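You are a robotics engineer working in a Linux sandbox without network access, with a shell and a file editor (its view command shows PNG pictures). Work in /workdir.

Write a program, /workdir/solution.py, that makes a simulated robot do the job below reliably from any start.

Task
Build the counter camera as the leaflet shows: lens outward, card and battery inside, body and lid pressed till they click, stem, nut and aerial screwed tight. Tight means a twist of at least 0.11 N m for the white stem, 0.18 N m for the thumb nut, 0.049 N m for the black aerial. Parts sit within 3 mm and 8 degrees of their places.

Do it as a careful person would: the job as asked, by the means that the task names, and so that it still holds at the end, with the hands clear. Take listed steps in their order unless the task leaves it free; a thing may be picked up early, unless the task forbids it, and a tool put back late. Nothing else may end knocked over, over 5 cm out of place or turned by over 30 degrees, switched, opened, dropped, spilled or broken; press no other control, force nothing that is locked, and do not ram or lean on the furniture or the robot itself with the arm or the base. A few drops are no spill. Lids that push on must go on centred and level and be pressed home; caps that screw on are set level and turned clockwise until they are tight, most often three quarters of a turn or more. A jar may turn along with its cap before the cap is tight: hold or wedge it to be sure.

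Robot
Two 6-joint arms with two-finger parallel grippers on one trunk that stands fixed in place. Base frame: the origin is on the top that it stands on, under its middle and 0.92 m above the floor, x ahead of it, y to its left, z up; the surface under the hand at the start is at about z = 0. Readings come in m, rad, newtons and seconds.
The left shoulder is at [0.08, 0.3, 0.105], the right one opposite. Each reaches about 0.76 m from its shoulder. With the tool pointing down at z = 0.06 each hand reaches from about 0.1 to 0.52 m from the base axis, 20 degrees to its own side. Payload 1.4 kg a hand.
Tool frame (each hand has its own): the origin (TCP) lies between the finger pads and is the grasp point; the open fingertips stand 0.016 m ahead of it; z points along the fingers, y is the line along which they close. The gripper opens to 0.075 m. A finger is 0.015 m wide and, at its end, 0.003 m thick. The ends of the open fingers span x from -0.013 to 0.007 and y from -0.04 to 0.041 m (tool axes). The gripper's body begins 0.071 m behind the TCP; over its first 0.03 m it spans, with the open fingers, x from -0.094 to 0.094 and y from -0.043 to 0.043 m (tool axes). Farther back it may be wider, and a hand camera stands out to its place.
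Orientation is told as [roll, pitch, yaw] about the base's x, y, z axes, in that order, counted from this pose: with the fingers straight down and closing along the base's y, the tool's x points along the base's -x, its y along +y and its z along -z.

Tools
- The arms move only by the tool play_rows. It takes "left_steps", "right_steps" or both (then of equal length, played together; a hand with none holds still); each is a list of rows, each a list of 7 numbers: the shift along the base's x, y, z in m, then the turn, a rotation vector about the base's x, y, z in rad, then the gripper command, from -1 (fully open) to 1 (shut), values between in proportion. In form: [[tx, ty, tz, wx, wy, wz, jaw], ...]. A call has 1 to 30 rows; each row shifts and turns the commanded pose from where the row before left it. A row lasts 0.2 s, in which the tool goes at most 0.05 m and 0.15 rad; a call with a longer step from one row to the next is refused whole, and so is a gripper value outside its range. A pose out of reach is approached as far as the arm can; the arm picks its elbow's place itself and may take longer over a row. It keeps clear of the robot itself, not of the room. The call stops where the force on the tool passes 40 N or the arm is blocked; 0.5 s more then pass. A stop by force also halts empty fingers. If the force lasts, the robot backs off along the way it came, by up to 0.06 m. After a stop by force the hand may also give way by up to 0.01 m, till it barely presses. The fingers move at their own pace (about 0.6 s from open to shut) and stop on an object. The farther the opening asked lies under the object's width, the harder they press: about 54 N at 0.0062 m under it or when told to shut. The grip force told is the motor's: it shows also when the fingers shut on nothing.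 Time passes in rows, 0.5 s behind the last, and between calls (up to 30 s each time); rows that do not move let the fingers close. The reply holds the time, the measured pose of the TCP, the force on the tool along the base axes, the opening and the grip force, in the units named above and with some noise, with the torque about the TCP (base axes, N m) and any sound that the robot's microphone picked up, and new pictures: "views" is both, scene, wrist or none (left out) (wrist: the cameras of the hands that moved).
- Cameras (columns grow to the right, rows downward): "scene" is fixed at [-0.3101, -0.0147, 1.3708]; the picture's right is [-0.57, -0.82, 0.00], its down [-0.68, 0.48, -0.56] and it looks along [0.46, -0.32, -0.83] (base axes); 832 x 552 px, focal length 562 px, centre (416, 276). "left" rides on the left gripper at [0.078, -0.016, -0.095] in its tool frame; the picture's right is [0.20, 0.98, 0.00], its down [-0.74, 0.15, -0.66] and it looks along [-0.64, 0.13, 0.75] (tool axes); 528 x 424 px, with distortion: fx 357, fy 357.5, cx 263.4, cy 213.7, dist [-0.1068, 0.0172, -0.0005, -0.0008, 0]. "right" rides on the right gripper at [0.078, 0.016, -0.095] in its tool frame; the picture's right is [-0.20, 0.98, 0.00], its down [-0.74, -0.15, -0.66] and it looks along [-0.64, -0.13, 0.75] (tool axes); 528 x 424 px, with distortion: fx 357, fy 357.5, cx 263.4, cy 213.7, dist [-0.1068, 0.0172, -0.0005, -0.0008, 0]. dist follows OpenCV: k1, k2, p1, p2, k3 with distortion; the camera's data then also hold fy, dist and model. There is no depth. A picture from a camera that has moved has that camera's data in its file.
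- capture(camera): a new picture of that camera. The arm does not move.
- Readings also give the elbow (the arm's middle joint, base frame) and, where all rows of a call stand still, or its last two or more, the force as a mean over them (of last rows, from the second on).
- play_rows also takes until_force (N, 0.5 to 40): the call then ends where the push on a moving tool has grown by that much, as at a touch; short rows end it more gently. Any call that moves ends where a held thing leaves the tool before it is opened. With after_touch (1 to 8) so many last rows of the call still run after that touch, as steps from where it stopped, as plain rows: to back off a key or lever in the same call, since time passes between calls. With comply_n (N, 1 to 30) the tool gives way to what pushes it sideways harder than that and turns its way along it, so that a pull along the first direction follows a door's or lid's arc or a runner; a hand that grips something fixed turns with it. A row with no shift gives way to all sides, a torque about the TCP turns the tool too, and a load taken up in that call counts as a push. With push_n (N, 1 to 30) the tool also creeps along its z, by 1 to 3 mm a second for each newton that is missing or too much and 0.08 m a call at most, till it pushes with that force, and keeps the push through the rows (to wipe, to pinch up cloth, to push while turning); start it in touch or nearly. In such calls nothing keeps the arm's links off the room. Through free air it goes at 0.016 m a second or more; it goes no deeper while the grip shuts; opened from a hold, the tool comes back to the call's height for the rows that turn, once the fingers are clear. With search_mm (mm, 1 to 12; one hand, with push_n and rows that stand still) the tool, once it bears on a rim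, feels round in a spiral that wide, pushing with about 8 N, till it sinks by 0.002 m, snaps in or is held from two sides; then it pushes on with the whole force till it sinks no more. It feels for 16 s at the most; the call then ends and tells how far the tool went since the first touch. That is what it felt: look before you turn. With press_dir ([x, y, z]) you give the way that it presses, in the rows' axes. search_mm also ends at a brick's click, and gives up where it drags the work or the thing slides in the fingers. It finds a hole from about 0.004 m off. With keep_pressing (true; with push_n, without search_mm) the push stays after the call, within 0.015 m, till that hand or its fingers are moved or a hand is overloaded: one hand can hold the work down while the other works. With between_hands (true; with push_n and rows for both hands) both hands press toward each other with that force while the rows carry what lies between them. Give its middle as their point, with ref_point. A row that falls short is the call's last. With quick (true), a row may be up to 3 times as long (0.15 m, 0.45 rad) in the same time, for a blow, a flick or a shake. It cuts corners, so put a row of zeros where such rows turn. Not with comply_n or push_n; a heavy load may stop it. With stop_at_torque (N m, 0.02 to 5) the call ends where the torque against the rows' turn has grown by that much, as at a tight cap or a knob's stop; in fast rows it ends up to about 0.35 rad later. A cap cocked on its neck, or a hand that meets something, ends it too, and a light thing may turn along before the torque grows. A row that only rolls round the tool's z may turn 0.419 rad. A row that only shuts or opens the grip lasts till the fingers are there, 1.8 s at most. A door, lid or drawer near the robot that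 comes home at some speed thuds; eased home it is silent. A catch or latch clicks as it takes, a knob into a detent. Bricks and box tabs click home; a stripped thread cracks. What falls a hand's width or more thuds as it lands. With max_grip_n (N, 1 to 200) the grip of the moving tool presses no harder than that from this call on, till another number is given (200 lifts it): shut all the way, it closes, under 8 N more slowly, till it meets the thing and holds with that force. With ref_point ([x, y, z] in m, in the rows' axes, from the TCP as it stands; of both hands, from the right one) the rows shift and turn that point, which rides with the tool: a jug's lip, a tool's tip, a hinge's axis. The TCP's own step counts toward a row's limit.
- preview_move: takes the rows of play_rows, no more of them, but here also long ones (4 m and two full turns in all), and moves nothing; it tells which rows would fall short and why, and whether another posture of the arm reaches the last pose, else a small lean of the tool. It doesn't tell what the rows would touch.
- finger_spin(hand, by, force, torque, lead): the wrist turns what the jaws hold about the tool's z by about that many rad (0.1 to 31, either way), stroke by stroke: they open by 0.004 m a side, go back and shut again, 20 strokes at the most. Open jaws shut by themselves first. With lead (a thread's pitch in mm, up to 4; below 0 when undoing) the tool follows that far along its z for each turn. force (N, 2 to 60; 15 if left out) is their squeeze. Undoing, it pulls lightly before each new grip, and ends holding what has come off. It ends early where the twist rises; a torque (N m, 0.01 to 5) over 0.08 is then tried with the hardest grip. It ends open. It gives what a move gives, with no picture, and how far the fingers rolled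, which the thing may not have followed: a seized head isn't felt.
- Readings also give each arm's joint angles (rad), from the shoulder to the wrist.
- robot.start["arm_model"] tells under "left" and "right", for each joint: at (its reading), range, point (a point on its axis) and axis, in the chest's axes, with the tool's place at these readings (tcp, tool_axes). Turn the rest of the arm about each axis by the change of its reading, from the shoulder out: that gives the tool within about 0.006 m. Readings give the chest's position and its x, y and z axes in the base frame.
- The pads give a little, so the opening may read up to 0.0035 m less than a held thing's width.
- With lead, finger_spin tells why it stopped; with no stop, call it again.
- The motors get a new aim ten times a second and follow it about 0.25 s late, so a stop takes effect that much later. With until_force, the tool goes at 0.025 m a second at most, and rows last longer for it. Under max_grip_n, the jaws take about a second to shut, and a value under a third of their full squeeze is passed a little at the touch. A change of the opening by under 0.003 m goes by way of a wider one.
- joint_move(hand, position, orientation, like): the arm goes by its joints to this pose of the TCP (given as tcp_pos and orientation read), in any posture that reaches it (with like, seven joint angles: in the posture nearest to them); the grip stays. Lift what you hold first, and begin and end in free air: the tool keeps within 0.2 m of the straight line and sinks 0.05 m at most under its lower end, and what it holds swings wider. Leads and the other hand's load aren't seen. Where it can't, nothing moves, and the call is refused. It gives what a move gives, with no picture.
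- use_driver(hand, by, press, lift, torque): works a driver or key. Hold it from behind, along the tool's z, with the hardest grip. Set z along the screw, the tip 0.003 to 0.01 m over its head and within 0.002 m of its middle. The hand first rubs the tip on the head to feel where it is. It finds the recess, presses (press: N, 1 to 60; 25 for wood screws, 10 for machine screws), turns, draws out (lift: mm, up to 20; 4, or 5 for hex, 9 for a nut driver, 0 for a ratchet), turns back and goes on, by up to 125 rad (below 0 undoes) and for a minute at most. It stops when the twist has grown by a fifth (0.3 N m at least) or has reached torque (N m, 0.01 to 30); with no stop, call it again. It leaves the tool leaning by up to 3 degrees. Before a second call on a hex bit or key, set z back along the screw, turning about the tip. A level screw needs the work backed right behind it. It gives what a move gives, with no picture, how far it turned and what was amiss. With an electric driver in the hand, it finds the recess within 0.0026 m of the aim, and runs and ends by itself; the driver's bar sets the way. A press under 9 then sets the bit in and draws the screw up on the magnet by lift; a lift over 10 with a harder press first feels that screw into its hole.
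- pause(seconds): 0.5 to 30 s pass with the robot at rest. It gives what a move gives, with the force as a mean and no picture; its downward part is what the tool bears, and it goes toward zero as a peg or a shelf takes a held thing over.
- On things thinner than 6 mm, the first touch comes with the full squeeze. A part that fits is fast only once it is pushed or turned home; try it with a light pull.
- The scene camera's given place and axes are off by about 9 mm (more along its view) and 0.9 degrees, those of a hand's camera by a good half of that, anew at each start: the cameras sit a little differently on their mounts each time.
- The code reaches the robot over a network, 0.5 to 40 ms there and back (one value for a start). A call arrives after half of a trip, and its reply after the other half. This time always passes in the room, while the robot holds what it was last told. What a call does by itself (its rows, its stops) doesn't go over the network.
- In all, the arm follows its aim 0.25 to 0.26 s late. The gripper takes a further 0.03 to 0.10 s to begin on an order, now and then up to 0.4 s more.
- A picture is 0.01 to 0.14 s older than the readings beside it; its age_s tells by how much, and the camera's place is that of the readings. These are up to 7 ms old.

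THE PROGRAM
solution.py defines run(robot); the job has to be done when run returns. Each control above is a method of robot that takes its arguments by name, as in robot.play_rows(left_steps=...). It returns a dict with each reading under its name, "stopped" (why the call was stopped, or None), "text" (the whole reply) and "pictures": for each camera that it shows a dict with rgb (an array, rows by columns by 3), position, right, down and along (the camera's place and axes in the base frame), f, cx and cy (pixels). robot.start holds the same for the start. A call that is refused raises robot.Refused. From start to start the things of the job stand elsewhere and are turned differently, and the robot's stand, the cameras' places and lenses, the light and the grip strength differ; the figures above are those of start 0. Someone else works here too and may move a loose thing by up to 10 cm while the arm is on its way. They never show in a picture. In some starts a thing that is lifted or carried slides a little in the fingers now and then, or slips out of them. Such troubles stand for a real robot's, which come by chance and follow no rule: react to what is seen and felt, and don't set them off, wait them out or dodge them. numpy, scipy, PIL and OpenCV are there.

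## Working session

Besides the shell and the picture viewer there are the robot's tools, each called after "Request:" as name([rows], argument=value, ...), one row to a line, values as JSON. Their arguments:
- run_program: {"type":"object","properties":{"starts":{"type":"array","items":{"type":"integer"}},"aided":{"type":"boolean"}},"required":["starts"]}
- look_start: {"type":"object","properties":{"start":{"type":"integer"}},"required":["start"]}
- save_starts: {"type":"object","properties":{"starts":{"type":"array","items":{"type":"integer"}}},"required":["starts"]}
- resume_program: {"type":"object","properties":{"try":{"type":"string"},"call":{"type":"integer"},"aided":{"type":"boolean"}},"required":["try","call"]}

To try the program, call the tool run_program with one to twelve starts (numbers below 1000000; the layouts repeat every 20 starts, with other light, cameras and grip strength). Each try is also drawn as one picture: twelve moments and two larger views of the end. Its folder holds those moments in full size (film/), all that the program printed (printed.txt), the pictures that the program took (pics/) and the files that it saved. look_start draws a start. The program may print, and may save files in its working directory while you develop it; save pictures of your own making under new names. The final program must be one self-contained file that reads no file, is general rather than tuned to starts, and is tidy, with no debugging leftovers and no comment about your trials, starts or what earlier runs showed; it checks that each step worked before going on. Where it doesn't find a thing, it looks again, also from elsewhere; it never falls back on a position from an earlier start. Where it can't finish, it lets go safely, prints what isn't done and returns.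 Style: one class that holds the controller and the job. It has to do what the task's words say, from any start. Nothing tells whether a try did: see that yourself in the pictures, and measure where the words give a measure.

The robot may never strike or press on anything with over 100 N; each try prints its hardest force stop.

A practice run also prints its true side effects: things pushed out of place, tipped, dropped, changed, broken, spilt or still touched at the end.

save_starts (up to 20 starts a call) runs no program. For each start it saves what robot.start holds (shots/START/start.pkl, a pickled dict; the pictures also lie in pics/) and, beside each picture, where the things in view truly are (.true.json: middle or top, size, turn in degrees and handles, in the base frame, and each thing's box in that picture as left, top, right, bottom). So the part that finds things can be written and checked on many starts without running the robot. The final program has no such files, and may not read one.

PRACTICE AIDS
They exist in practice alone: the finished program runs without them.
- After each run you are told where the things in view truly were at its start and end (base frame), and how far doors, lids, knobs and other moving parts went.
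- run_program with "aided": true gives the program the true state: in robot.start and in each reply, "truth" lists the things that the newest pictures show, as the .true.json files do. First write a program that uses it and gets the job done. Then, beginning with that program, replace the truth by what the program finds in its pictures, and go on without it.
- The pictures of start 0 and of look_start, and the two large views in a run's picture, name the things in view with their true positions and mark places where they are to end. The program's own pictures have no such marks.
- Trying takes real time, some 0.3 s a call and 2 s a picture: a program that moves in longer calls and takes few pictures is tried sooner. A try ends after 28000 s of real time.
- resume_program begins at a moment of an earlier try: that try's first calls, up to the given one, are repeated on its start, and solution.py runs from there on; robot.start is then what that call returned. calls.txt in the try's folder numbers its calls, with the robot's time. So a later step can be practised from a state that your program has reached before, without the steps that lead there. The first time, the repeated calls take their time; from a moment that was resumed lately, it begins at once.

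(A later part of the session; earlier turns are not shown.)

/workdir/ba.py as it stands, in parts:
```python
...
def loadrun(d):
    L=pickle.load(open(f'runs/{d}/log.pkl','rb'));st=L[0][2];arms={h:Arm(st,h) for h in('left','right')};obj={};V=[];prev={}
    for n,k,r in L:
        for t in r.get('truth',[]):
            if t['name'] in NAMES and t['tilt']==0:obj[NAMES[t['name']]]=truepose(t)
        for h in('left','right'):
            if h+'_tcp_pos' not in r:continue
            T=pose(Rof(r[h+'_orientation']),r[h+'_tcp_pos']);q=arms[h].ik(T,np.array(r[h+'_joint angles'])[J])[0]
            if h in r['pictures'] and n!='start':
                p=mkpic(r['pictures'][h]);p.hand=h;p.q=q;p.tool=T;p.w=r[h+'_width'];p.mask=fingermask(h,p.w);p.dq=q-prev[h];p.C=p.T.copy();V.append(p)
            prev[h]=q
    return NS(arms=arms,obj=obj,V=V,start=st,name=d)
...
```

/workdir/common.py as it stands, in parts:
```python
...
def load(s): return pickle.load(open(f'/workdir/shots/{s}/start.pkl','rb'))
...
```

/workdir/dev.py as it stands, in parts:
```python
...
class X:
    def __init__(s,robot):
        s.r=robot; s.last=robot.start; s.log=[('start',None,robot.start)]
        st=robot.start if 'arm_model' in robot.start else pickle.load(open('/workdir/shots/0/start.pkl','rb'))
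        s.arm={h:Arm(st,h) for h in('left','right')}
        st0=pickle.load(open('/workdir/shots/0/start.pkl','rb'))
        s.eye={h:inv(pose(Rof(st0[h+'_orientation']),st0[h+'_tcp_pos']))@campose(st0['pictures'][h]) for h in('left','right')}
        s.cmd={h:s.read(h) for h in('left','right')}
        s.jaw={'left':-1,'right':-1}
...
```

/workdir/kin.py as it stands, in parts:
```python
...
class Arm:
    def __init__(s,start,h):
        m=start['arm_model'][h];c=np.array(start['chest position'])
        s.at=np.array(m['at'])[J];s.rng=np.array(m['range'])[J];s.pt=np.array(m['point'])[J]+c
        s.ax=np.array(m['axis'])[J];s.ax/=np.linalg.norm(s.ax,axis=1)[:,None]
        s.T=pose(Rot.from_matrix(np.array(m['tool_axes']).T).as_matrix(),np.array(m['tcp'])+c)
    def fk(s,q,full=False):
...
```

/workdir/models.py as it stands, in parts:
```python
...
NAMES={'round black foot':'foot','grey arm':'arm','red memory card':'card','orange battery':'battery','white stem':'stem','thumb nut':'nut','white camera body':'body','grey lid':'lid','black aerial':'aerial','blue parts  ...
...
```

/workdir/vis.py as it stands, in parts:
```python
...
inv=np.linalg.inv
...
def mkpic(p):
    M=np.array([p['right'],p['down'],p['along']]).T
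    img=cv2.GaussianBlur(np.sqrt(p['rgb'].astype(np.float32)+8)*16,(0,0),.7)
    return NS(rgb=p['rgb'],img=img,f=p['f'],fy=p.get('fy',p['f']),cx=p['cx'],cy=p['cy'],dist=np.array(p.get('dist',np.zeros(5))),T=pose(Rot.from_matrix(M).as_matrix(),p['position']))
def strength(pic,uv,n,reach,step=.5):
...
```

View /workdir/v/a.png

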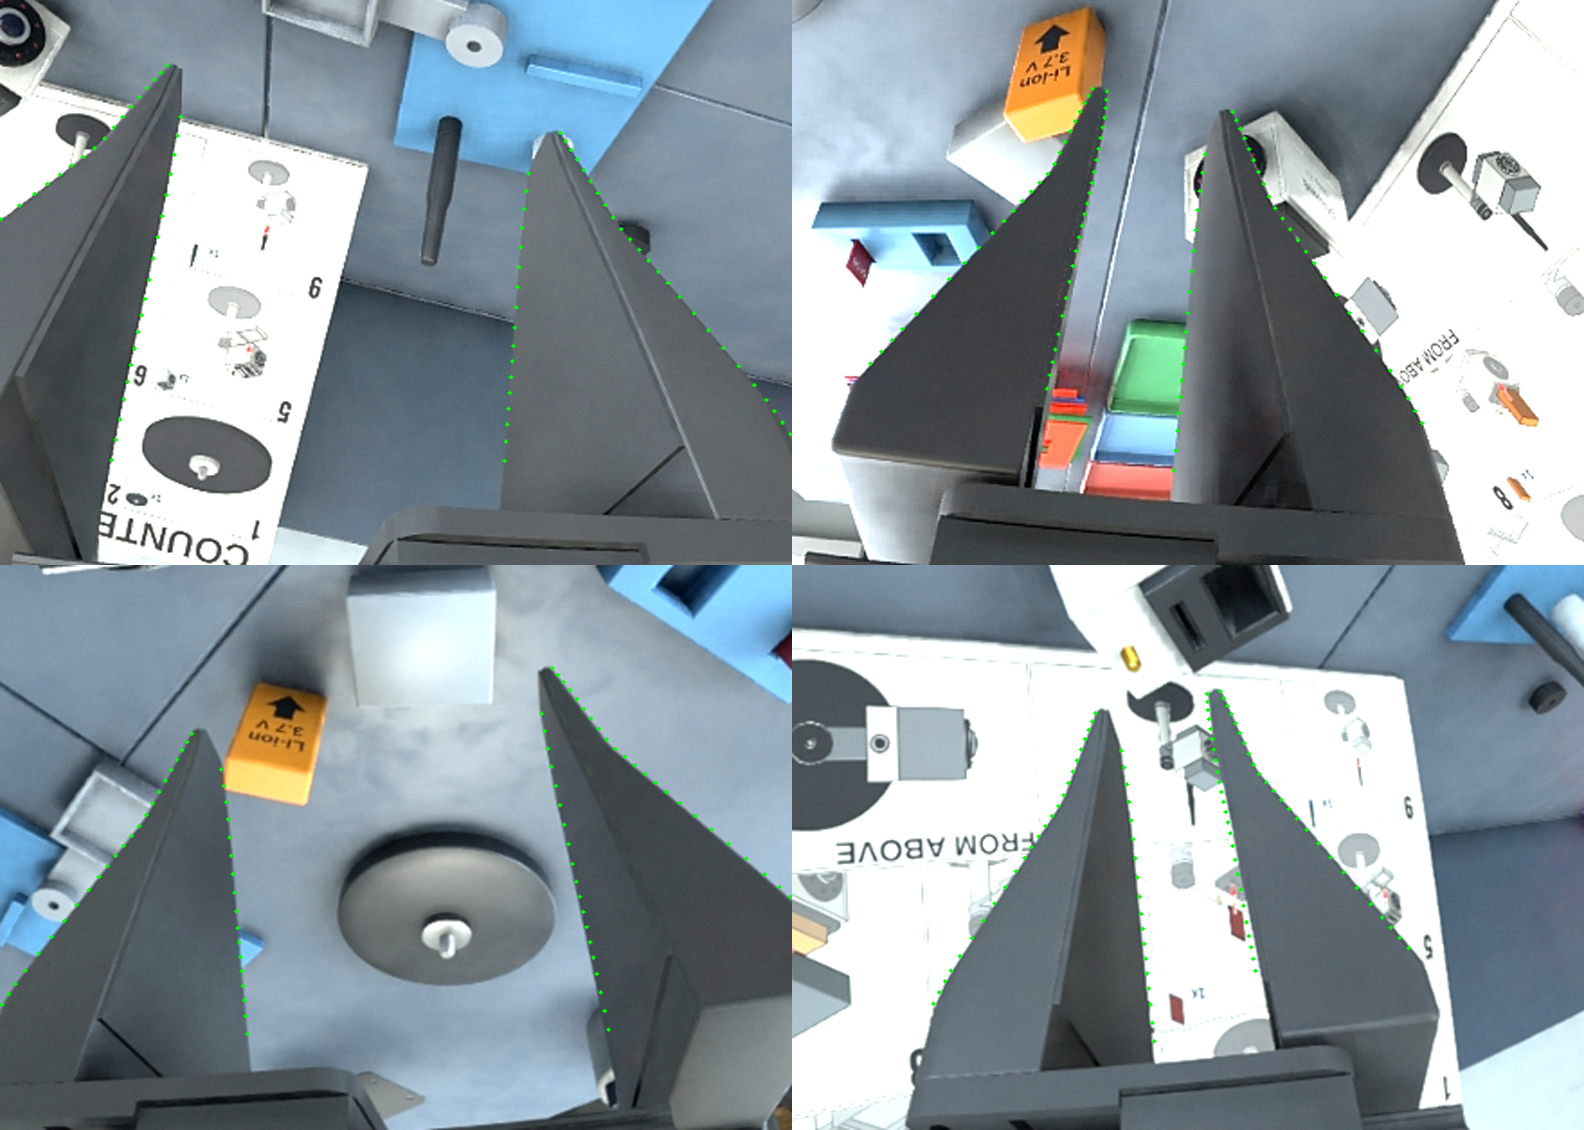

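```bash
mkdir -p /workdir/src; cd /workdir; cat > src/a_geometry.py <<'E'
"""Builds the counter camera of the leaflet with two soft arms and their wrist cameras.

One Kalman filter holds what is believed about the arms (base, joint and camera errors) and about
every part. Each picture corrects it by fitting the edges of the parts' shapes and of the fingers.
Lengths are in metres; shapes and the tables that describe them are written in millimetres.
"""
import functools
import itertools
from types import SimpleNamespace as Record

import cv2
import numpy as np
from numpy.linalg import inv, norm, solve
from scipy.spatial import ConvexHull
from scipy.spatial.transform import Rotation

MM = 1e-3
DEG = np.pi / 180
X, Y, Z = np.eye(3)
SIDE = {'left': 1, 'right': -1}
OTHER = {'left': 'right', 'right': 'left'}
JOINTS = [0, 1, 3, 4, 5, 6]
FINGERS_DOWN = np.diag([-1., 1., -1., 1.])
OPEN = 75 * MM


# ---------------------------------------------------------------- poses

def unit(v):
    return v / np.maximum(norm(v, axis=-1, keepdims=True), 1e-12)


def pose(shift=(0, 0, 0), turn=(0, 0, 0)):
    """The 4 x 4 poses of shifts and rotation vectors."""
    shift, turn = np.broadcast_arrays(np.asarray(shift, float), np.asarray(turn, float))
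    result = np.zeros(shift.shape[:-1] + (4, 4))
    matrices = Rotation.from_rotvec(turn.reshape(-1, 3).copy()).as_matrix()
    result[..., :3, :3] = matrices.reshape(shift.shape + (3,))
    result[..., :3, 3] = shift
    result[..., 3, 3] = 1
    return result


def yawed(angle):
    return pose(turn=np.multiply.outer(angle, Z))


def lifted(height):
    return pose(np.multiply.outer(height, Z))


def from_axes(axes, origin):
    return pose(origin, Rotation.from_matrix(np.transpose(axes)).as_rotvec())


def rotvec(matrices):
    flat = matrices[..., :3, :3].reshape(-1, 3, 3)
    return Rotation.from_matrix(flat).as_rotvec().reshape(matrices.shape[:-2] + (3,))


def gap(start, end):
    """Shift and turn from one pose to another, in the axes of the first."""
    step = inv(start) @ end
    return np.concatenate([step[..., :3, 3], rotvec(step)], -1)


def place(frame, points):
    """Points given in a frame, told in its parent's axes."""
    return points @ np.swapaxes(frame[..., :3, :3], -1, -2) + frame[..., None, :3, 3]


def skew(v):
    return np.cross(np.eye(3), v)


def adjoint(frame):
    turn = frame[:3, :3]
    return np.block([[turn, skew(frame[:3, 3]) @ turn], [np.zeros((3, 3)), turn]])


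def heading(frame):
    return np.arctan2(frame[..., 1, 0], frame[..., 0, 0])


def levelled(frame):
    return pose(frame[:3, 3], heading(frame) * Z)


def wrapped(angle, period=2 * np.pi):
    return (angle + period / 2) % period - period / 2


def spaced(start, end, count):
    return start + np.multiply.outer((np.arange(count) + .5) / count, np.subtract(end, start))


# ---------------------------------------------------------------- shapes
# An edge point is a row: centre of its rounding, tangent, the normals of its two faces, radius of
# the rounding, and for the outline of a rod the side on which it lies.

def edge(start, end, first, second, soft, step=3 * MM):
    count = int(np.clip(round(norm(end - start) / step), 2, 20))
    inward = soft * (first + second) / (1 + first @ second)
    rest = np.r_[unit(end - start), first, second, soft, 0]
    return [np.r_[point - inward, rest] for point in spaced(start, end, count)]


def solid(corners, edges, frame=np.eye(4)):
    """A convex piece; without corners it is a hollow, of which only the rim counts."""
    edges = np.reshape(edges, (-1, 14))
    edges[:, :3] = place(frame, edges[:, :3])
    for column in (3, 6, 9):
        edges[:, column:column + 3] = edges[:, column:column + 3] @ frame[:3, :3].T
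    planes = np.tile([0, 0, 0, 1. if corners is None else -1.], (18, 1))
    if corners is not None:
        corners = place(frame, np.asarray(corners))
        faces = np.unique(ConvexHull(corners).equations.round(5), axis=0)
        planes[:len(faces)] = faces
    return Record(corners=corners, edges=edges, planes=planes)


def box(x, y, z, soft=0., hollow=False):
    """A box between the given bounds; a single number stands for plus and minus that."""
    low, high = np.array([(-v, v) if np.isscalar(v) else v for v in (x, y, z)]).T * MM
    middle, half, soft, edges = (low + high) / 2, (high - low) / 2, soft * MM, []
    for along, u, v in itertools.product(range(3), (-1, 1), (-1, 1)):
        first, second = np.eye(3)[(along + 1) % 3] * u, np.eye(3)[(along + 2) % 3] * v
        centre = middle + (first + second) * half
        reach = np.eye(3)[along] * max(half[along] - soft - .5 * MM, .1 * MM)
        if hollow:
            if first[2] + second[2] <= 0:
                continue
            first, second = (n if n[2] else -n for n in (first, second))
        edges += edge(centre - reach, centre + reach, first, second, soft)
    return solid(None if hollow else list(itertools.product(*zip(low, high))), edges)


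def rod(radius, z, soft=0., top=None, rims=(0, 1), frame=np.eye(4), hollow=False):
    """A cylinder or cone along the z axis of a frame."""
    radii, z, soft = np.array([radius, top or radius]) * MM, np.array(z) * MM, soft * MM
    edges = []
    for end in (1,) if hollow else rims:
        up = 2 * end - 1
        for angle in spaced(0, 2 * np.pi, int(np.clip(radius * 2.2, 12, 70))):
            out = np.array([np.cos(angle), np.sin(angle), 0])
            centre = out * (radii[end] - soft) + Z * (z[end] - up * soft)
            edges.append(np.r_[centre, np.cross(Z, out), up * Z, -out if hollow else out, soft, 0])
    if hollow:
        return solid(None, edges, frame)
    count = int(np.clip((z[1] - z[0]) / (2.5 * MM), 3, 20))
    for height, r in spaced(np.array([z[0] + soft, radii[0]]), [z[1] - soft, radii[1]], count):
        edges += [np.r_[Z * height, Z, np.zeros(6), r, side] for side in (-1, 1)]
    ring = [(np.cos(angle), np.sin(angle)) for angle in spaced(0, 2 * np.pi, 16)]
    corners = [(r * c, r * s, height) for r, height in zip(radii, z) for c, s in ring]
    return solid(corners, edges, frame)


def shape(*solids):
    edges = np.vstack([piece.edges for piece in solids])
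    corners = np.vstack([piece.corners for piece in solids if piece.corners is not None])
    return Record(edges=edges, corners=corners, planes=np.array([piece.planes for piece in solids]),
                  owner=np.repeat(range(len(solids)), [len(piece.edges) for piece in solids]),
                  middle=(corners.min(0) + corners.max(0)) / 2,
                  radius=norm(np.ptp(corners, axis=0)) / 2)


# Sections of a finger: z, x of its sloping side, y of its inner and outer face.
FINGER = np.array([[16, -3.6, 0, 2.6], [8, -12.2, 0, 4.3], [-11.5, -29, .6, 7.6],
                   [-26, -42.5, 1.7, 13.3], [-45, -56.5, 2.6, 21.5], [-71, -62, 3, 29]]) * MM
FINGER_FRONT = 7 * MM


@functools.lru_cache(maxsize=64)
def fingers(width):
    """Both fingers in the tool frame, with points all over them for clearance checks."""
    solids, skin = [], []
    for side in (-1, 1):
        rings = np.array([[(x, side * (width / 2 + y), z) for x, y in
                           ((back, inner), (FINGER_FRONT, inner), (FINGER_FRONT, outer), (back, outer))]
                          for z, back, inner, outer in FINGER])
        for level, (upper, lower) in enumerate(zip(rings, rings[1:])):
            middle, edges = (upper + lower) / 2, []
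            for k in range(3 if level < 4 else 0):
                normals = unit(np.cross(lower[k] - upper[k], middle[[k - 1, k + 1]] - middle[k]))
                normals *= np.sign(normals @ (middle[k] - middle.mean(0)))[:, None]
                edges += edge(upper[k], lower[k], *normals, .8 * MM)
            solids.append(solid(np.vstack([upper, lower]), edges))
            for ring in np.linspace(upper, lower, 3, endpoint=False):
                count = 3 + level // 2 * 2
                skin += [np.linspace(ring[0], ring[1], count), np.linspace(ring[3], ring[2], count)]
    result = shape(*solids)
    result.skin = np.vstack(skin)
    return result


# Balls (x, y, z, radius) that cover the left gripper's body and camera, in its tool frame.
GRIPPER = np.array([(x, y, -84, 15) for x in (-80, -60, -40, -20, 0, 18) for y in (-30, -10, 10, 30)]
                   + [(-44, 0, z, 33) for z in (-110, -135, -160, -185)]
                   + [(-80, 0, -106, 20), (82, -17, -101, 21), (52, -12, -108, 11), (25, -8, -114, 11),
                      (12, -18, -62, 14)]) * MM

LENS = pose((0, -33 * MM, 35.6 * MM), 90 * DEG * X)
BOSS = pose((0, 44.3 * MM, 0))
SHAPES = {
    'foot': shape(rod(62, (0, 13), 2), rod(13.5, (13, 21.5)), rod(3.4, (21.5, 34), 1, rims=(1,))),
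    'stem': shape(rod(11, (0, 75), .4), rod(2.9, (75, 100.3), .5)),
    'arm': shape(rod(13, (0, 14), frame=BOSS), rod(3, (0, 14), frame=BOSS, hollow=True),
                 box(12, (-2.6, 36), (0, 5.6)), box(24.3, (-57, -2.6), (0, 13.6))),
    'nut': shape(rod(14.6, (0, 15)), rod(3, (0, 15), hollow=True)),
    'body': shape(box(28, (-33, 38.3), (9.3, 61), .5), box(24.5, (-29.3, 12.8), (61, 67)),
                  box(19.3, (-19.6, 25.3), (0, 9.3)), box(18.2, (-25.8, -4.4), (20, 67), hollow=True),
                  box(13.4, (3.6, 8.1), (40, 67), hollow=True),
                  rod(2.9, (61, 72.5), 1, frame=pose((0, 29.5 * MM, 0))),
                  rod(19.6, (0, 3.3), frame=LENS), rod(9.4, (3.3, 7.4), frame=LENS)),
    'card': shape(box(12, 1, (0, 32))),
    'battery': shape(box(17, 9, (0, 57), 2.1)),
    'lid': shape(box(28, 25, (0, 23), 1.5)),
    'aerial': shape(rod(6.7, (0, 42), rims=(0,)), rod(6.7, (42, 52), top=5.5, rims=()),
                    rod(5.5, (52, 87.3), 1, top=4.2, rims=(1,))),
    'board': shape(box(59.7, 119.7, (0, 8), 1.8),
                   *(box((-55.5, 2), (y - 2.5, y + 2.5), (8, 12.6)) for y in (22.5, -54.7, -80))),
    'block': shape(box(26, 50, (0, 20), .7), box(18.6, (13.3, 34.2), (5, 20), hollow=True)),
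}


# ---------------------------------------------------------------- pictures

def picture(data):
    """A wrist picture with its lens data and colour gradients."""
    tone = cv2.GaussianBlur(16 * np.sqrt(data['rgb'].astype(np.float32) + 8), (0, 0), .7)
    slopes = [cv2.Sobel(tone, cv2.CV_32F, dx, 1 - dx, scale=1 / 8) for dx in (1, 0)]
    return Record(rgb=data['rgb'], tone=tone, slopes=slopes, ridges=None,
                  focal=np.array([data['f'], data['fy']]), centre=np.array([data['cx'], data['cy']]),
                  dist=np.array(data['dist'], float), size=np.array(data['rgb'].shape[1::-1]))


def project(pic, points):
    """Pixels of points given in the camera's frame."""
    flat = points[..., :2] / np.maximum(points[..., 2:], MM)
    k1, k2, p1, p2, _ = pic.dist
    square = np.minimum((flat ** 2).sum(-1, keepdims=True), 1.8)
    scale = 1 + square * (k1 + square * k2) + 2 * (flat * (p2, p1)).sum(-1, keepdims=True)
    return pic.centre + pic.focal * (flat * scale + square * (p2, p1))


def rays(pic, pixels):
    flat = (np.asarray(pixels, float).reshape(-1, 1, 2) - pic.centre) / pic.focal
    flat = cv2.undistortPoints(flat, np.eye(3), pic.dist)[:, 0]
    return unit(np.c_[flat, np.ones(len(flat))])


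def in_view(pic, points, border=4):
    """Which points fall on the picture, above the strip that the gripper's rail covers."""
    pixels = project(pic, points)
    inside = (pixels > border) & (pixels < pic.size * (1, .87) - border)
    return inside.all(-1) & (points[..., 2] > 30 * MM)


def sample(image, pixels):
    grid = pixels.reshape(len(pixels), -1, 2).astype(np.float32)
    values = cv2.remap(image, grid, None, cv2.INTER_LINEAR, borderMode=cv2.BORDER_REPLICATE)
    return values.reshape(pixels.shape[:-1] + (-1,))


def moved_planes(planes, frame, grow):
    result = planes @ inv(frame)
    result[..., 3] -= grow
    return result


def behind_solids(points, planes):
    """For each point and solid: does the solid lie between the origin and the point?"""
    rate = (points @ planes[..., :3].reshape(-1, 3).T).reshape(len(points), *planes.shape[:2])
    rate = np.where(np.abs(rate) < 1e-9, 1e-9, rate)
    cut = -planes[..., 3] / rate
    return np.where(rate < 0, cut, 0).max(-1).clip(0) < np.where(rate > 0, cut, 1).min(-1).clip(None, 1)


def behind_balls(points, balls):
    way = unit(points)
    along = (way @ balls[:, :3].T).clip(0, norm(points, axis=1)[:, None])
    return (norm(along[..., None] * way[:, None] - balls[:, :3], axis=2) < balls[:, 3]).any(1)


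def outline(pic, form, frame, screen=None):
    """The edge points of a shape that show, given its frame and what screens it in camera axes."""
    centre, tangent, first, second = np.split(form.edges[:, :12], 4, axis=1)
    radius, side = form.edges[:, 12:13], form.edges[:, 13]
    sight = inv(frame)[:3, 3] - centre
    facing = np.array([(normal * unit(sight)).sum(1) for normal in (first, second)])
    rim = (side != 0) | (facing.min(0) < .06)
    across = unit(np.cross(tangent, sight))
    toward = np.cross(across, tangent)
    across *= np.where(side != 0, side, np.sign((across * (first + second)).sum(1) + 1e-12))[:, None]
    lean = radius / np.maximum((toward * sight).sum(1, keepdims=True), radius + 1e-6)
    graze = across * np.sqrt(1 - lean ** 2) + toward * lean
    local = centre + radius * np.where(rim[:, None], graze, unit(first + second))
    points = place(frame, local)
    kept = np.flatnonzero(((side != 0) | (facing.max(0) > .06)) & in_view(pic, points))
    own = behind_solids(points[kept], moved_planes(form.planes, frame, -.4 * MM))
    own[np.arange(len(kept)), form.owner[kept]] = False
    kept = kept[~own.any(1)]
    if screen is not None:
        hidden = behind_solids(points[kept], screen.planes).any(1) | behind_balls(points[kept], screen.balls)
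        kept = kept[~hidden]
    local, points, pixels = local[kept], points[kept], project(pic, points[kept])
    flow = np.stack([project(pic, points + 1e-5 * axis) - pixels for axis in frame[:3, :3].T], -1) / 1e-5
    normal = unit((flow @ tangent[kept, :, None])[:, ::-1, 0] * (1, -1))
    normal *= np.sign((normal * (flow @ across[kept, :, None])[..., 0]).sum(1))[:, None]
    flow = np.concatenate([flow, np.cross(local[:, None], flow)], -1)
    return Record(index=kept, pixels=pixels, normal=normal, rim=rim[kept], flow=flow,
                  rows=(normal[:, None] @ flow)[:, 0])


def edge_candidates(pic, seen, reach):
    """Offsets and weights of the picture's edges along the normal of each edge point."""
    offsets = np.arange(-reach - .5, reach + .6, .5)
    normal = seen.normal[:, None]
    along = normal[..., ::-1] * (1, -1)
    line = seen.pixels[:, None] + offsets[:, None] * normal
    dx, dy = (sum(sample(slope, line + k * along) for k in (-1.5, 0, 1.5)) / 3 for slope in pic.slopes)
    strength, astray = (norm(dx * way[..., :1] + dy * way[..., 1:], axis=-1) for way in (normal, along))
    before, here, after = strength[:, :-2], strength[:, 1:-1], strength[:, 2:]
    peak = (here >= before) & (here > after) & (here > 2) & (here > 1.6 * astray[:, 1:-1])
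    refined = offsets[1:-1] + .25 * (before - after) / np.minimum(before - 2 * here + after, -1e-6)
    return np.where(peak, refined, 0), peak * (np.minimum(here, 20) / 20) ** .8


def best_shift(pic, seen, spread):
    """The shift in the picture, likely under a 2 x 2 covariance, at which an outline fits best."""
    pad = 64
    if pic.ridges is None:
        pic.ridges = []
        for angle in np.arange(8) * np.pi / 8:
            c, s, (dx, dy) = np.float32(np.cos(angle)), np.float32(np.sin(angle)), pic.slopes
            ridge = (norm(c * dx + s * dy, axis=2) - norm(c * dy - s * dx, axis=2) - .7).clip(0, 5) / 5
            pic.ridges.append(np.pad(cv2.GaussianBlur(cv2.dilate(ridge, np.ones((3, 3))), (0, 0), 1.2), pad))
    span = int(min(3.5 * np.sqrt(spread.diagonal().max()) + 2, pad))
    bins = np.round(np.arctan2(seen.normal[:, 1], seen.normal[:, 0]) * 8 / np.pi).astype(int) % 8
    weights = np.where(seen.rim, 1., .5)
    score = np.zeros((2 * span + 1, 2 * span + 1), np.float32)
    for (u, v), k, weight in zip(seen.pixels.round().astype(int) + pad, bins, weights.tolist()):
        score += weight * pic.ridges[k][v - span:v + span + 1, u - span:u + span + 1]
    shifts = np.stack(np.meshgrid(*[np.arange(-span, span + 1)] * 2), -1)
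    score = score / weights.sum() - .012 * ((shifts @ inv(spread + 4 * np.eye(2))) * shifts).sum(-1)
    best = np.unravel_index(score.argmax(), score.shape)
    return shifts[best], score[best]


def slide(pic, form, frame, spread, screen):
    """Moves an uncertain shape to where its outline fits best as a whole."""
    seen = outline(pic, form, frame, screen)
    if len(seen.index) < 12:
        return None
    flow = seen.flow.mean(0)
    blur = flow @ spread @ flow.T
    if blur.trace() < 4:
        return Record(frame=frame, spread=spread, score=0)
    shift, score = best_shift(pic, seen, blur)
    gain = spread @ flow.T @ inv(blur + 2 * np.eye(2))
    return Record(frame=frame @ pose(*np.split(gain @ shift, 2)), spread=spread - gain @ flow @ spread,
                  score=score)


def align(pic, form, expected, spread, screen, start=None):
    """Fits a shape's pose in the camera's frame to the picture's edges, given a prior on it."""
    start = start or slide(pic, form, expected, spread, screen)
    if start is None:
        return None
    frame, prior, blur = start.frame, inv(spread + 1e-10 * np.eye(6)), None
    for _ in range(3):
        seen = outline(pic, form, frame, screen)
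        if len(seen.index) < 12:
            return None
        if blur is None:
            blur = np.sqrt(((seen.rows @ start.spread) * seen.rows).sum(1)).clip(0, 5)[:, None]
        blur = np.full((len(seen.index), 1), blur.mean()) if len(blur) != len(seen.index) else blur
        offsets, weights = edge_candidates(pic, seen, np.ceil(2.5 + 2 * blur.max()))
        known, step = gap(expected, frame), np.zeros(6)
        for _ in range(5):
            width = .8 + blur
            miss = offsets - (seen.rows @ step)[:, None]
            share = weights * np.exp(-.5 * (miss / width) ** 2)
            share /= share.sum(1, keepdims=True) + .06
            trust = np.where(seen.rim, 1., .35) / (.8 * width[:, 0]) ** 2
            information = seen.rows.T @ (seen.rows * (trust * share.sum(1))[:, None])
            pull = seen.rows.T @ (trust * (share * offsets).sum(1))
            step = solve(information + prior, pull - prior @ known)
            blur = blur * .72
        frame = frame @ pose(step[:3], step[3:])
    hits = ((np.abs(miss) < 1.1) & (weights > 0)).any(1)
    count = np.where(seen.rim, 1., .3)
    return Record(frame=frame, information=information, pull=pull - information @ step, seen=seen, hits=hits,
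                  quality=hits @ count / count.sum(), count=count.sum())
E
cat > src/b_belief.py <<'E'


# ---------------------------------------------------------------- the controller and the job

# Standard deviations of a pose: x, y, z in mm, then the turns about them in mrad.
ON_COUNTER = (15, 15, .3, 2, 2, 150)
SHAPE_ERROR = np.diag(np.square([.2, .2, .2, 4, 4, 4]) * 1e-6)
# Joint errors in mrad: fixed offsets, give under gravity (per N m), and what changes with posture.
JOINT_OFFSET = (10, 12, 12, 35, 35, 35)
JOINT_GIVE = ((.8, 1, 4, 8), (1, 1.5, 3, 6))
JOINT_WOBBLE = np.array([1.8, 1.5, 1.8, 2.5, 2.5, 2.5])


class CameraBuilder:
    """Looks at the parts, plans for both arms and puts the camera together."""

    def __init__(self, robot):
        self.robot, self.reply = robot, robot.start
        self.value, self.slot, self.parent, self.cov = {}, {}, {}, np.zeros((0, 0))
        self.arms = {hand: self.new_arm(hand) for hand in SIDE}
        self.known, self.doubted, self.mounted = [], set(), ['foot']
        self.lens = picture(robot.start['pictures']['left'])
        for name in SHAPES:
            self.add_block(name, np.eye(4), ON_COUNTER)

    # ------------------------------------------------------------ arms

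    def new_arm(self, hand):
        start = self.robot.start
        model, chest = start['arm_model'][hand], np.array(start['chest position'])
        points, axes = np.array(model['point'])[JOINTS] + chest, unit(np.array(model['axis'])[JOINTS])
        screws = np.zeros((6, 4, 4))
        for screw, point, axis in zip(screws, points, axes):
            screw[:3] = np.c_[skew(axis), np.cross(point, axis)]
        tool = from_axes(model['tool_axes'], model['tcp'] + chest)
        wrist = place(tool, np.array([[-44, 0, -166]]) * MM)[0]
        ridge = unit(np.cross(points[3] - points[2], axes[2]))
        ridge *= np.sign(ridge[2]) * 45 * MM
        balls = [(1, p, 45) for p in np.linspace(points[1], points[2], 6)[2:]]
        balls += [(2, p, 42) for p in np.linspace(points[2] + ridge, points[3], 7)]
        balls += [(3, points[4] + 15 * MM * unit(points[4] - wrist), 40), (3, (points[3] + points[4]) / 2, 40)]
        balls += [(5, p, r / MM) for p, r in zip(place(tool, GRIPPER[:, :3] * (1, SIDE[hand], 1)), GRIPPER[:, 3])]
        masses = [(points[1] + points[2]) / 2, (points[2] + points[3]) / 2, (points[3] + points[4]) / 2,
                  points[5], tool[:3, 3] - .1 * tool[:3, 2]]
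        view = start['pictures'][hand]
        camera = from_axes([view['right'], view['down'], view['along']], view['position'])
        self.add_block((hand, 'base'), pose(points[0]), (6, 6, 6, 12, 15, 8))
        self.add_block((hand, 'joints'), np.r_[np.zeros(6), JOINT_GIVE[0], np.zeros(6)] * MM,
                       np.r_[JOINT_OFFSET, JOINT_GIVE[1], JOINT_WOBBLE])
        self.add_block((hand, 'camera'), inv(self.read_pose(hand)) @ camera, (4.5, 4.5, 4.5, 10, 10, 10))
        self.parent[hand, 'camera'] = hand
        home = np.array(model['at'])[JOINTS]
        return Record(home=home, limits=np.array(model['range'])[JOINTS].T, points=points, axes=axes,
                      screws=screws, tool=tool, masses=np.array(masses), q=home, way=np.zeros(6),
                      links=[link for link, _, _ in balls], centres=np.array([p for _, p, _ in balls]),
                      radii=np.array([r for _, _, r in balls]) * MM, aim=self.read_pose(hand),
                      jaw=OPEN, width=start[hand + '_width'], holds=None)

    def read_pose(self, hand):
        turn = Rotation.from_euler('xyz', self.reply[hand + '_orientation']).as_rotvec()
        return pose(self.reply[hand + '_tcp_pos'], turn) @ FINGERS_DOWN

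    def chain(self, hand, q):
        """The links' motions from the home posture, and the joints' screw axes, for an ideal arm."""
        arm = self.arms[hand]
        angle = (q - arm.home)[..., None, None]
        links = np.eye(4) + np.sin(angle) * arm.screws + (1 - np.cos(angle)) * (arm.screws @ arm.screws)
        for k in range(1, 6):
            links[..., k, :, :] = links[..., k - 1, :, :] @ links[..., k, :, :]
        axes = (links[..., :3, :3] @ arm.axes[..., None])[..., 0]
        points = place(links, arm.points[:, None])[..., 0, :]
        return Record(links=links, axes=axes, points=points, tool=links[..., 5, :, :] @ arm.tool)

    def ideal_joints(self, hand, targets, q, rounds=20):
        """Joint angles near q that bring an ideal arm to the targets, and whether they do."""
        low, high = self.arms[hand].limits
        q = np.broadcast_to(q, targets.shape[:-2] + (6,))
        for _ in range(rounds):
            now = self.chain(hand, q)
            turn = rotvec(targets[..., :3, :3] @ np.swapaxes(now.tool[..., :3, :3], -1, -2))
            error = np.concatenate([targets[..., :3, 3] - now.tool[..., :3, 3], .2 * turn], -1)
            if np.abs(error).max() < 1e-6:
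                break
            rates = np.concatenate([np.cross(now.axes, now.tool[..., None, :3, 3] - now.points), .2 * now.axes], -1)
            step = solve(rates @ np.swapaxes(rates, -1, -2) + 2e-5 * np.eye(6), rates @ error[..., None])[..., 0]
            q = (q + step / np.maximum(np.abs(step).max(-1, keepdims=True) / .5, 1)).clip(low - .15, high + .15)
        return q, np.abs(error).max(-1) < 2e-4

    def joint_error(self, hand, q):
        """How far the joints truly are from their readings, and how that hangs on the belief."""
        arm, now = self.arms[hand], self.chain(hand, q)
        centres = place(now.links[..., 1:, :, :], arm.masses[:, None])[..., 0, :]
        basis = np.zeros(np.shape(q) + (16,))
        basis[..., :6] = basis[..., 10:] = np.eye(6)
        weights = 9.81 * np.array([1.5, 1., .47, .4, .7])
        for k in range(1, 5):
            lever = centres[..., k - 1:, :] - now.points[..., k:k + 1, :]
            basis[..., k, 5 + k] = -np.cross(now.axes[..., k:k + 1, :], lever)[..., 2] @ weights[k - 1:]
        return basis @ self.value[hand, 'joints'] - (2.2 * MM * arm.way[0], 0, 0, 0, 0, 0), basis

    def base_error(self, hand):
        return self.value[hand, 'base'] @ pose(-self.arms[hand].points[0])

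    def posture(self, hand, q):
        """Where the tool and the balls that cover the arm truly are at the readings q."""
        arm, base = self.arms[hand], self.base_error(hand)
        now = self.chain(hand, q + self.joint_error(hand, q)[0])
        balls = place(base @ now.links[..., arm.links, :, :], arm.centres[:, None])[..., 0, :]
        return base @ now.tool, balls

    def joints_for(self, hand, targets, near=None):
        """The readings at which the tool truly is at the targets, and their room to the limits."""
        arm = self.arms[hand]
        if near is None:
            near = np.tile(arm.home, targets.shape[:-2] + (1,))
            out = targets[..., :3, 3] - .166 * targets[..., :3, 2] - .044 * targets[..., :3, 0] - arm.points[0]
            near[..., 0] = np.arctan2(out[..., 1], out[..., 0])
        q, reached = self.ideal_joints(hand, inv(self.base_error(hand)) @ targets, near)
        q = q - self.joint_error(hand, q - self.joint_error(hand, q)[0])[0]
        return q, np.where(reached, np.minimum(q - arm.limits[0], arm.limits[1] - q).min(-1), -1)

    def take_readings(self, reply):
        self.reply = reply
        for hand, arm in self.arms.items():
            told = np.array(reply[hand + '_joint angles'])[JOINTS]
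            q = self.ideal_joints(hand, self.read_pose(hand), told)[0]
            moved = q - arm.q
            arm.way = (arm.way + moved / 4e-3).clip(-1, 1)
            arm.q, arm.width = q, reply[hand + '_width']
            kept = np.exp(-np.minimum(norm(moved) / .6, 5))
            wobble = np.arange(self.slot[hand, 'joints'].stop - 6, self.slot[hand, 'joints'].stop)
            self.value[hand, 'joints'][10:] *= kept
            self.cov[wobble] *= kept
            self.cov[:, wobble] *= kept
            self.cov[wobble, wobble] += (1 - kept ** 2) * (JOINT_WOBBLE * MM) ** 2

    # ------------------------------------------------------------ belief

    def add_block(self, name, value, deviation):
        size = len(self.cov)
        self.value[name], self.parent[name] = value, None
        self.slot[name] = slice(size, size + len(deviation))
        self.cov = np.pad(self.cov, (0, len(deviation)))
        self.loosen(name, deviation)

    def loosen(self, name, deviation, about=np.eye(4)):
        """Adds doubt to a block; for a pose it may be told in another frame that rides with it."""
        noise = np.diag(np.square(np.multiply(deviation, MM)))
        if len(noise) == 6:
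            noise = adjoint(about) @ noise @ adjoint(about).T
        self.cov[self.slot[name], self.slot[name]] += noise

    def believe(self, name, parent, relative, deviation, about=np.eye(4)):
        """Forgets what was known of a thing and takes it to be at a pose in its parent's frame."""
        self.parent[name], self.value[name] = parent, relative
        self.cov[self.slot[name]] = self.cov[:, self.slot[name]] = 0
        self.loosen(name, deviation, about)
        self.doubted.discard(name)
        if name not in self.known:
            self.known.append(name)

    def locate(self, name):
        """A frame's pose, and how its twist in base axes hangs on the errors of the belief."""
        rates = np.zeros((6, len(self.cov)))
        if name is None:
            return np.eye(4), rates
        if name in SIDE:
            q, base = self.arms[name].q, self.base_error(name)
            error, basis = self.joint_error(name, q)
            now = self.chain(name, q + error)
            screws = np.c_[np.cross(now.points, now.axes), now.axes].T
            rates[:, self.slot[name, 'base']] = adjoint(self.value[name, 'base'])
            rates[:, self.slot[name, 'joints']] = adjoint(base) @ screws @ basis
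            return base @ now.tool, rates
        frame, rates = self.locate(self.parent[name])
        frame = frame @ self.value[name]
        rates[:, self.slot[name]] += adjoint(frame)
        return frame, rates

    def where(self, name):
        return self.locate(name)[0]

    def relation(self, name, viewer):
        """A frame's pose in another, and how its twist in its own axes hangs on the errors."""
        (frame, rates), (origin, origin_rates) = self.locate(name), self.locate(viewer)
        return inv(origin) @ frame, adjoint(inv(frame)) @ (rates - origin_rates)

    def doubt(self, name, viewer=None):
        rates = self.relation(name, viewer)[1]
        return rates @ self.cov @ rates.T

    def hand_over(self, name, parent):
        """Lets a thing ride with another frame from now on, without changing what is known of it."""
        relative, rates = self.relation(name, parent)
        change = np.eye(len(self.cov))
        change[self.slot[name]] = rates
        self.cov = change @ self.cov @ change.T
        self.parent[name], self.value[name] = parent, relative

    def correct(self, name, viewer, frame, information, pull=np.zeros(6)):
        """Takes in a measurement of a frame's pose in another, given in information form."""
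        before, step = dict(self.value), np.zeros(len(self.cov))
        for _ in range(2):
            expected, rates = self.relation(name, viewer)
            gain = self.cov @ rates.T @ inv(np.eye(6) + information @ rates @ self.cov @ rates.T)
            step = gain @ (pull + information @ (rates @ step - gap(frame, expected)))
            for key, value in before.items():
                part = step[self.slot[key]]
                self.value[key] = value + part if value.ndim == 1 else value @ pose(part[:3], part[3:])
        self.cov = self.cov - gain @ information @ rates @ self.cov
        self.cov = (self.cov + self.cov.T) / 2

    # ------------------------------------------------------------ seeing

    def form(self, name):
        return fingers(round(self.arms[name].width, 4)) if name in SIDE else SHAPES[name]

    def screens(self, hand):
        """All that may hide something from a hand's camera, in that camera's frame."""
        back = inv(self.where((hand, 'camera')))
        planes = {name: moved_planes(self.form(name).planes, back @ self.where(name), grow * MM)
                  for name, grow in [(hand, .7), (OTHER[hand], 1.5)] + [(name, -.4) for name in self.known]}
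        other = self.arms[OTHER[hand]]
        return planes, np.c_[place(back, self.posture(OTHER[hand], other.q)[1]), other.radii]

    @staticmethod
    def screen_for(name, screens):
        return Record(planes=np.vstack([p for key, p in screens[0].items() if key != name]), balls=screens[1])

    def absorb(self, name, hand, fit):
        """Corrects the belief by a fit, trusting it no further than the shapes are exact."""
        about = adjoint(pose(self.form(name).middle))
        damping = inv(np.eye(6) + fit.information @ about @ SHAPE_ERROR @ about.T)
        self.correct(name, (hand, 'camera'), fit.frame, damping @ fit.information, damping @ fit.pull)

    def study(self, hand, pic):
        """Fits the fingers and every known thing to a picture; returns the fits by name."""
        camera, fits = (hand, 'camera'), {}
        screens = self.screens(hand)
        distance = {name: norm(self.relation(name, camera)[0][:3, 3]) for name in self.known}
        names = sorted((name for name in self.known if distance[name] < .5),
                       key=lambda name: (name in self.doubted, -np.sqrt(len(SHAPES[name].edges)) / distance[name]))
        for name in [hand] * (self.arms[hand].width > 20 * MM and not self.arms[hand].holds) + names:
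            expected, rates = self.relation(name, camera)
            spread = rates @ self.cov @ rates.T
            fit = align(pic, self.form(name), expected, spread, self.screen_for(name, screens))
            if fit is None:
                continue
            about = adjoint(pose(self.form(name).middle))
            shift = gap(expected, fit.frame)
            fit.surprise = shift @ solve(spread + about @ SHAPE_ERROR @ about.T, shift)
            fit.good = fit.quality > .55 + 3 / fit.count and fit.surprise < 30
            fits[name] = fit
            if fit.good:
                self.absorb(name, hand, fit)
                self.doubted.discard(name)
                if spread[:3, :3].trace() > (3 * MM) ** 2:
                    screens = self.screens(hand)
        return fits
E
cat > mk.sh <<'E'
cat /workdir/src/[a-z]_*.py > /workdir/sol.py
E
sh mk.sh
cat > tk.py <<'E'
import pickle,sys,time,numpy as np
from sol import *
from models import NAMES
np.set_printoptions(linewidth=220,suppress=True,precision=1)
def tpose(t): return pose([t['centre'][0],t['centre'][1],t['foot_top_z'][0]],Z*np.radians(t['yaw']))
def track(s,verbose=False):
    L=pickle.load(open(f'runs/005_start{s}/log.pkl','rb'));c=CameraBuilder(Record(start=L[0][2]));tr={}
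    for n,k,r in L:
        for t in r.get('truth',[]):
            if t['name'] in NAMES and t['tilt']==0:tr[NAMES[t['name']]]=tpose(t)
    rng=np.random.default_rng(s)
    for k,T in tr.items():c.believe(k,None,T@pose(rng.normal(0,1,3)*[.001,.001,0],Z*rng.normal(0,.01)),(2,2,.3,2,2,20))
    V=[];t0=time.time()
    for n,k,r in L[1:]:
        if 'left_tcp_pos' in r:c.take_readings(r)
        for h,d in r['pictures'].items():
            if h=='scene':continue
            p=picture(d);C0=c.where((h,'camera'));f=c.study(h,p);C=c.where((h,'camera'))
            V.append(Record(pic=p,hand=h,C=C,fits=f,pred=gap(C0,C),screens=c.screens(h),q=c.arms[h].q))
            if verbose:print(len(V),h[0],gap(C0,C)*1e3,' '.join('%s:%d/%d%s'%(k[:3],v.quality*100,v.surprise,'' if v.good else '!') for k,v in f.items()))
    return c,V,tr,time.time()-t0
if __name__=='__main__':
    for s in map(int,sys.argv[1:]):
        c,V,tr,t=track(s,len(sys.argv)==2)
        print(s,'time/pic %.2f'%(t/len(V)),'pred',*[np.median(np.abs([v.pred for v in V if v.hand==h][10:] or [[0]*6]),0)*1480 for h in SIDE])
        print('  ',{k:'%d/%d'%(sum(v.fits[k].good for v in V if k in v.fits),sum(k in v.fits for v in V)) for k in ['left','right']+list(tr)})
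        print('  ',*['%s %s'%(k[:3],(c.where(k)[:3,3]-T[:3,3])*1e3) for k,T in tr.items()])
E
export OMP_NUM_THREADS=1; python tk.py 8 | cut -c1-200 | awk 'NR<25||(NR>44&&NR<56)||NR>89'
```

```text
1 l [  5.4   7.2   4.6  -0.7 -15.3  57.7] bod:91/3 foo:92/1 blo:100/0 lid:78/0 bat:98/2
2 l [ 1.   1.7  1.7  0.8 -1.5  0. ] lef:97/0 boa:76/2 bod:81/1 lid:96/5 bat:95/1 aer:99/1 nut:68/0!
3 l [ 0.   0.7 -0.9 -2.7  4.6 -4.3] lef:97/0 bod:82/1 foo:95/2 boa:66/21 lid:98/3 bat:98/1
4 l [-0.4  0.1  0.6  1.5 -3.  -1.4] lef:97/0 boa:69/2 ste:92/0 nut:91/0 aer:91/0
5 l [ 0.4  0.1 -0.4 -0.7 -1.7  0.8] lef:87/0 ste:84/1 nut:86/0
6 l [-0.5 -1.   3.3 -6.1  5.6  1.7] lef:93/0 bod:79/5 lid:91/2 bat:91/3
7 l [ 0.3 -0.2 -0.6 -1.5 -1.3  0.8] lef:90/0 bod:79/1 blo:95/1 lid:81/2 bat:97/2 car:96/0
8 l [ 0.1  0.7 -1.6 -0.1 -3.6 -1. ] lef:93/0 boa:89/5 ste:81/5 aer:98/0 nut:81/0
9 l [-0.3  1.3 -1.1  0.2 -0.  -0.4] lef:93/0 boa:68/9 ste:87/1 aer:95/1 nut:69/0
10 l [-0.8 -0.6  0.1  0.1 -1.7 -3.4] lef:98/0 foo:91/1 lid:87/0 blo:96/0 car:75/6
11 l [-0.7 -0.4  0.2  0.9  3.3  1.6] boa:89/2 bod:83/1 foo:83/4 ste:85/10 aer:97/3 bat:70/5 lid:90/2
12 l [-0.3  0.4 -0.1 -0.5  2.3 -3.4] lef:94/0 bod:89/0 foo:87/0 boa:66/17 lid:96/2 bat:100/0
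13 l [ 0.   0.2  0.1 -1.3 -0.5  1. ] lef:96/0 boa:96/0 ste:75/1 aer:98/1 nut:77/1
14 l [-0.2  0.1 -0.2 -0.2 -1.8 -0.3] lef:93/0 boa:98/0 ste:86/0 nut:83/0
15 l [-0.5  0.3 -0.1  0.4  0.3 -0.1] lef:92/0 bod:86/1 bat:93/0 lid:88/1 blo:92/0
16 l [-0.  -0.5 -0.6  1.6 -2.7 -0.4] lef:87/0 bod:92/1 foo:75/2 bat:94/1 lid:80/0 blo:88/2 car:93/1
17 l [ 0.5  0.1 -0.  -0.2 -1.3  0.7] lef:96/0 boa:80/0 bod:80/0 ste:91/0 foo:77/2 aer:97/0
18 l [ 1.  -0.4 -0.5 -0.4 -1.7  1.8] lef:98/0 boa:73/6 ste:75/11 aer:99/2 nut:74/0
19 l [ 0.3 -0.2  0.1  1.8  1.7 -0.5] lef:91/0 bod:83/3 foo:86/1 bat:97/3 blo:96/3 car:80/0
20 l [ 0.2  0.2 -0.7  0.1 -1.6 -1.3] lef:95/0 boa:72/1 ste:86/0 aer:98/0 nut:72/0
21 l [ 0.5 -0.2 -0.5  0.4 -1.1 -0.7] lef:92/0 bod:93/0 foo:72/0 bat:99/0 lid:66/0 blo:90/0 car:95/1
22 l [ 0.  -0.1  0.2  0.2  0.5 -0.9] lef:95/0 boa:82/1 ste:88/3 aer:98/0 nut:91/0 bat:96/0
23 l [-0.3  0.2  0.2 -1.4  0.  -0.6] lef:92/0 boa:91/0 ste:87/0 aer:93/0 nut:79/0
24 l [-0.  -0.   0.2 -0.8  0.4 -0.2] lef:91/0 bod:88/0 bat:89/0
45 l [ 0.2  0.3  0.3  0.8  1.1 -0.4] lef:94/0 boa:73/5 ste:83/9 bat:96/2 aer:98/1 nut:75/6
46 r [  7.3  -4.3 -10.7   3.2 -55.5  27.5] foo:85/1 boa:70/3 bat:100/0
47 r [-8.6 -0.4 -4.2  4.4 -3.2  1.9] rig:97/6 bod:83/9 blo:90/3 boa:67/11 lid:74/4 foo:81/28 bat:90/0 car:80/8 aer:100/35!
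48 r [-0.3 -1.2  0.4 -0.7  3.4  6.7] rig:90/1 bod:83/1 blo:78/7 lid:93/1 car:89/0
49 r [ 0.6  1.6 -1.1  4.2 -9.3 -3.3] rig:91/0 bod:71/8 lid:86/10 boa:70/15 bat:94/0 foo:78/8 ste:82/3 aer:97/1
50 r [ 0.4 -1.   1.1 -2.3 -1.7  6.3] rig:91/0 bod:79/6 boa:55/4! bat:91/2 aer:99/9
51 r [-0.  -0.3 -0.1  2.5 -0.3 -2.1] rig:97/0 bod:89/1 foo:93/0 lid:72/0 bat:100/0 blo:95/0 car:74/3
52 r [-0.3  0.3 -1.2 -1.8  1.5  4.1] rig:99/0 boa:96/0 ste:84/0 aer:98/0 nut:86/5
53 r [ 1.1 -0.6 -0.2  0.4 -1.3  0.4] rig:87/0 boa:65/3 ste:83/12 aer:100/3
54 r [-0.   0.2  0.7 -1.7 -0.2  1.5] rig:90/0 bod:91/1 foo:90/0 blo:86/1 lid:94/0 car:74/0 bat:98/0
55 r [-0.5  0.1  0.6 -1.1 -1.2 -0.5] rig:93/0 bod:86/3 foo:93/0 blo:75/2 boa:69/14 lid:96/0 aer:100/8
90 r [ 0.3 -0.1  0.1 -0.6  1.5  0.5] rig:93/0 blo:84/0 lid:89/0 car:98/0
8 time/pic 0.35 pred [0.2 0.3 0.4 0.7 1.  0.9] [0.4 0.4 0.5 2.  2.3 1.1]
   {'left': '41/41', 'right': '40/40', 'foot': '37/37', 'card': '23/24', 'battery': '56/56', 'stem': '38/38', 'nut': '29/31', 'body': '59/59', 'lid': '46/46', 'aerial': '44/45', 'board': '52/57', 'blo
   foo [0.4 0.8 0.3] car [-0.   0.9 -0.9] bat [0.7 0.7 0.2] ste [ 1.3  0.3 -0.2] nut [ 2.   0.3 -0.2] bod [-0.3  0.4  0.6] lid [0.1 0.7 0.1] aer [1.3 0.4 0.1] boa [ 0.8 -0.   0.2] blo [ 0.1  0.2 -0.3]
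```

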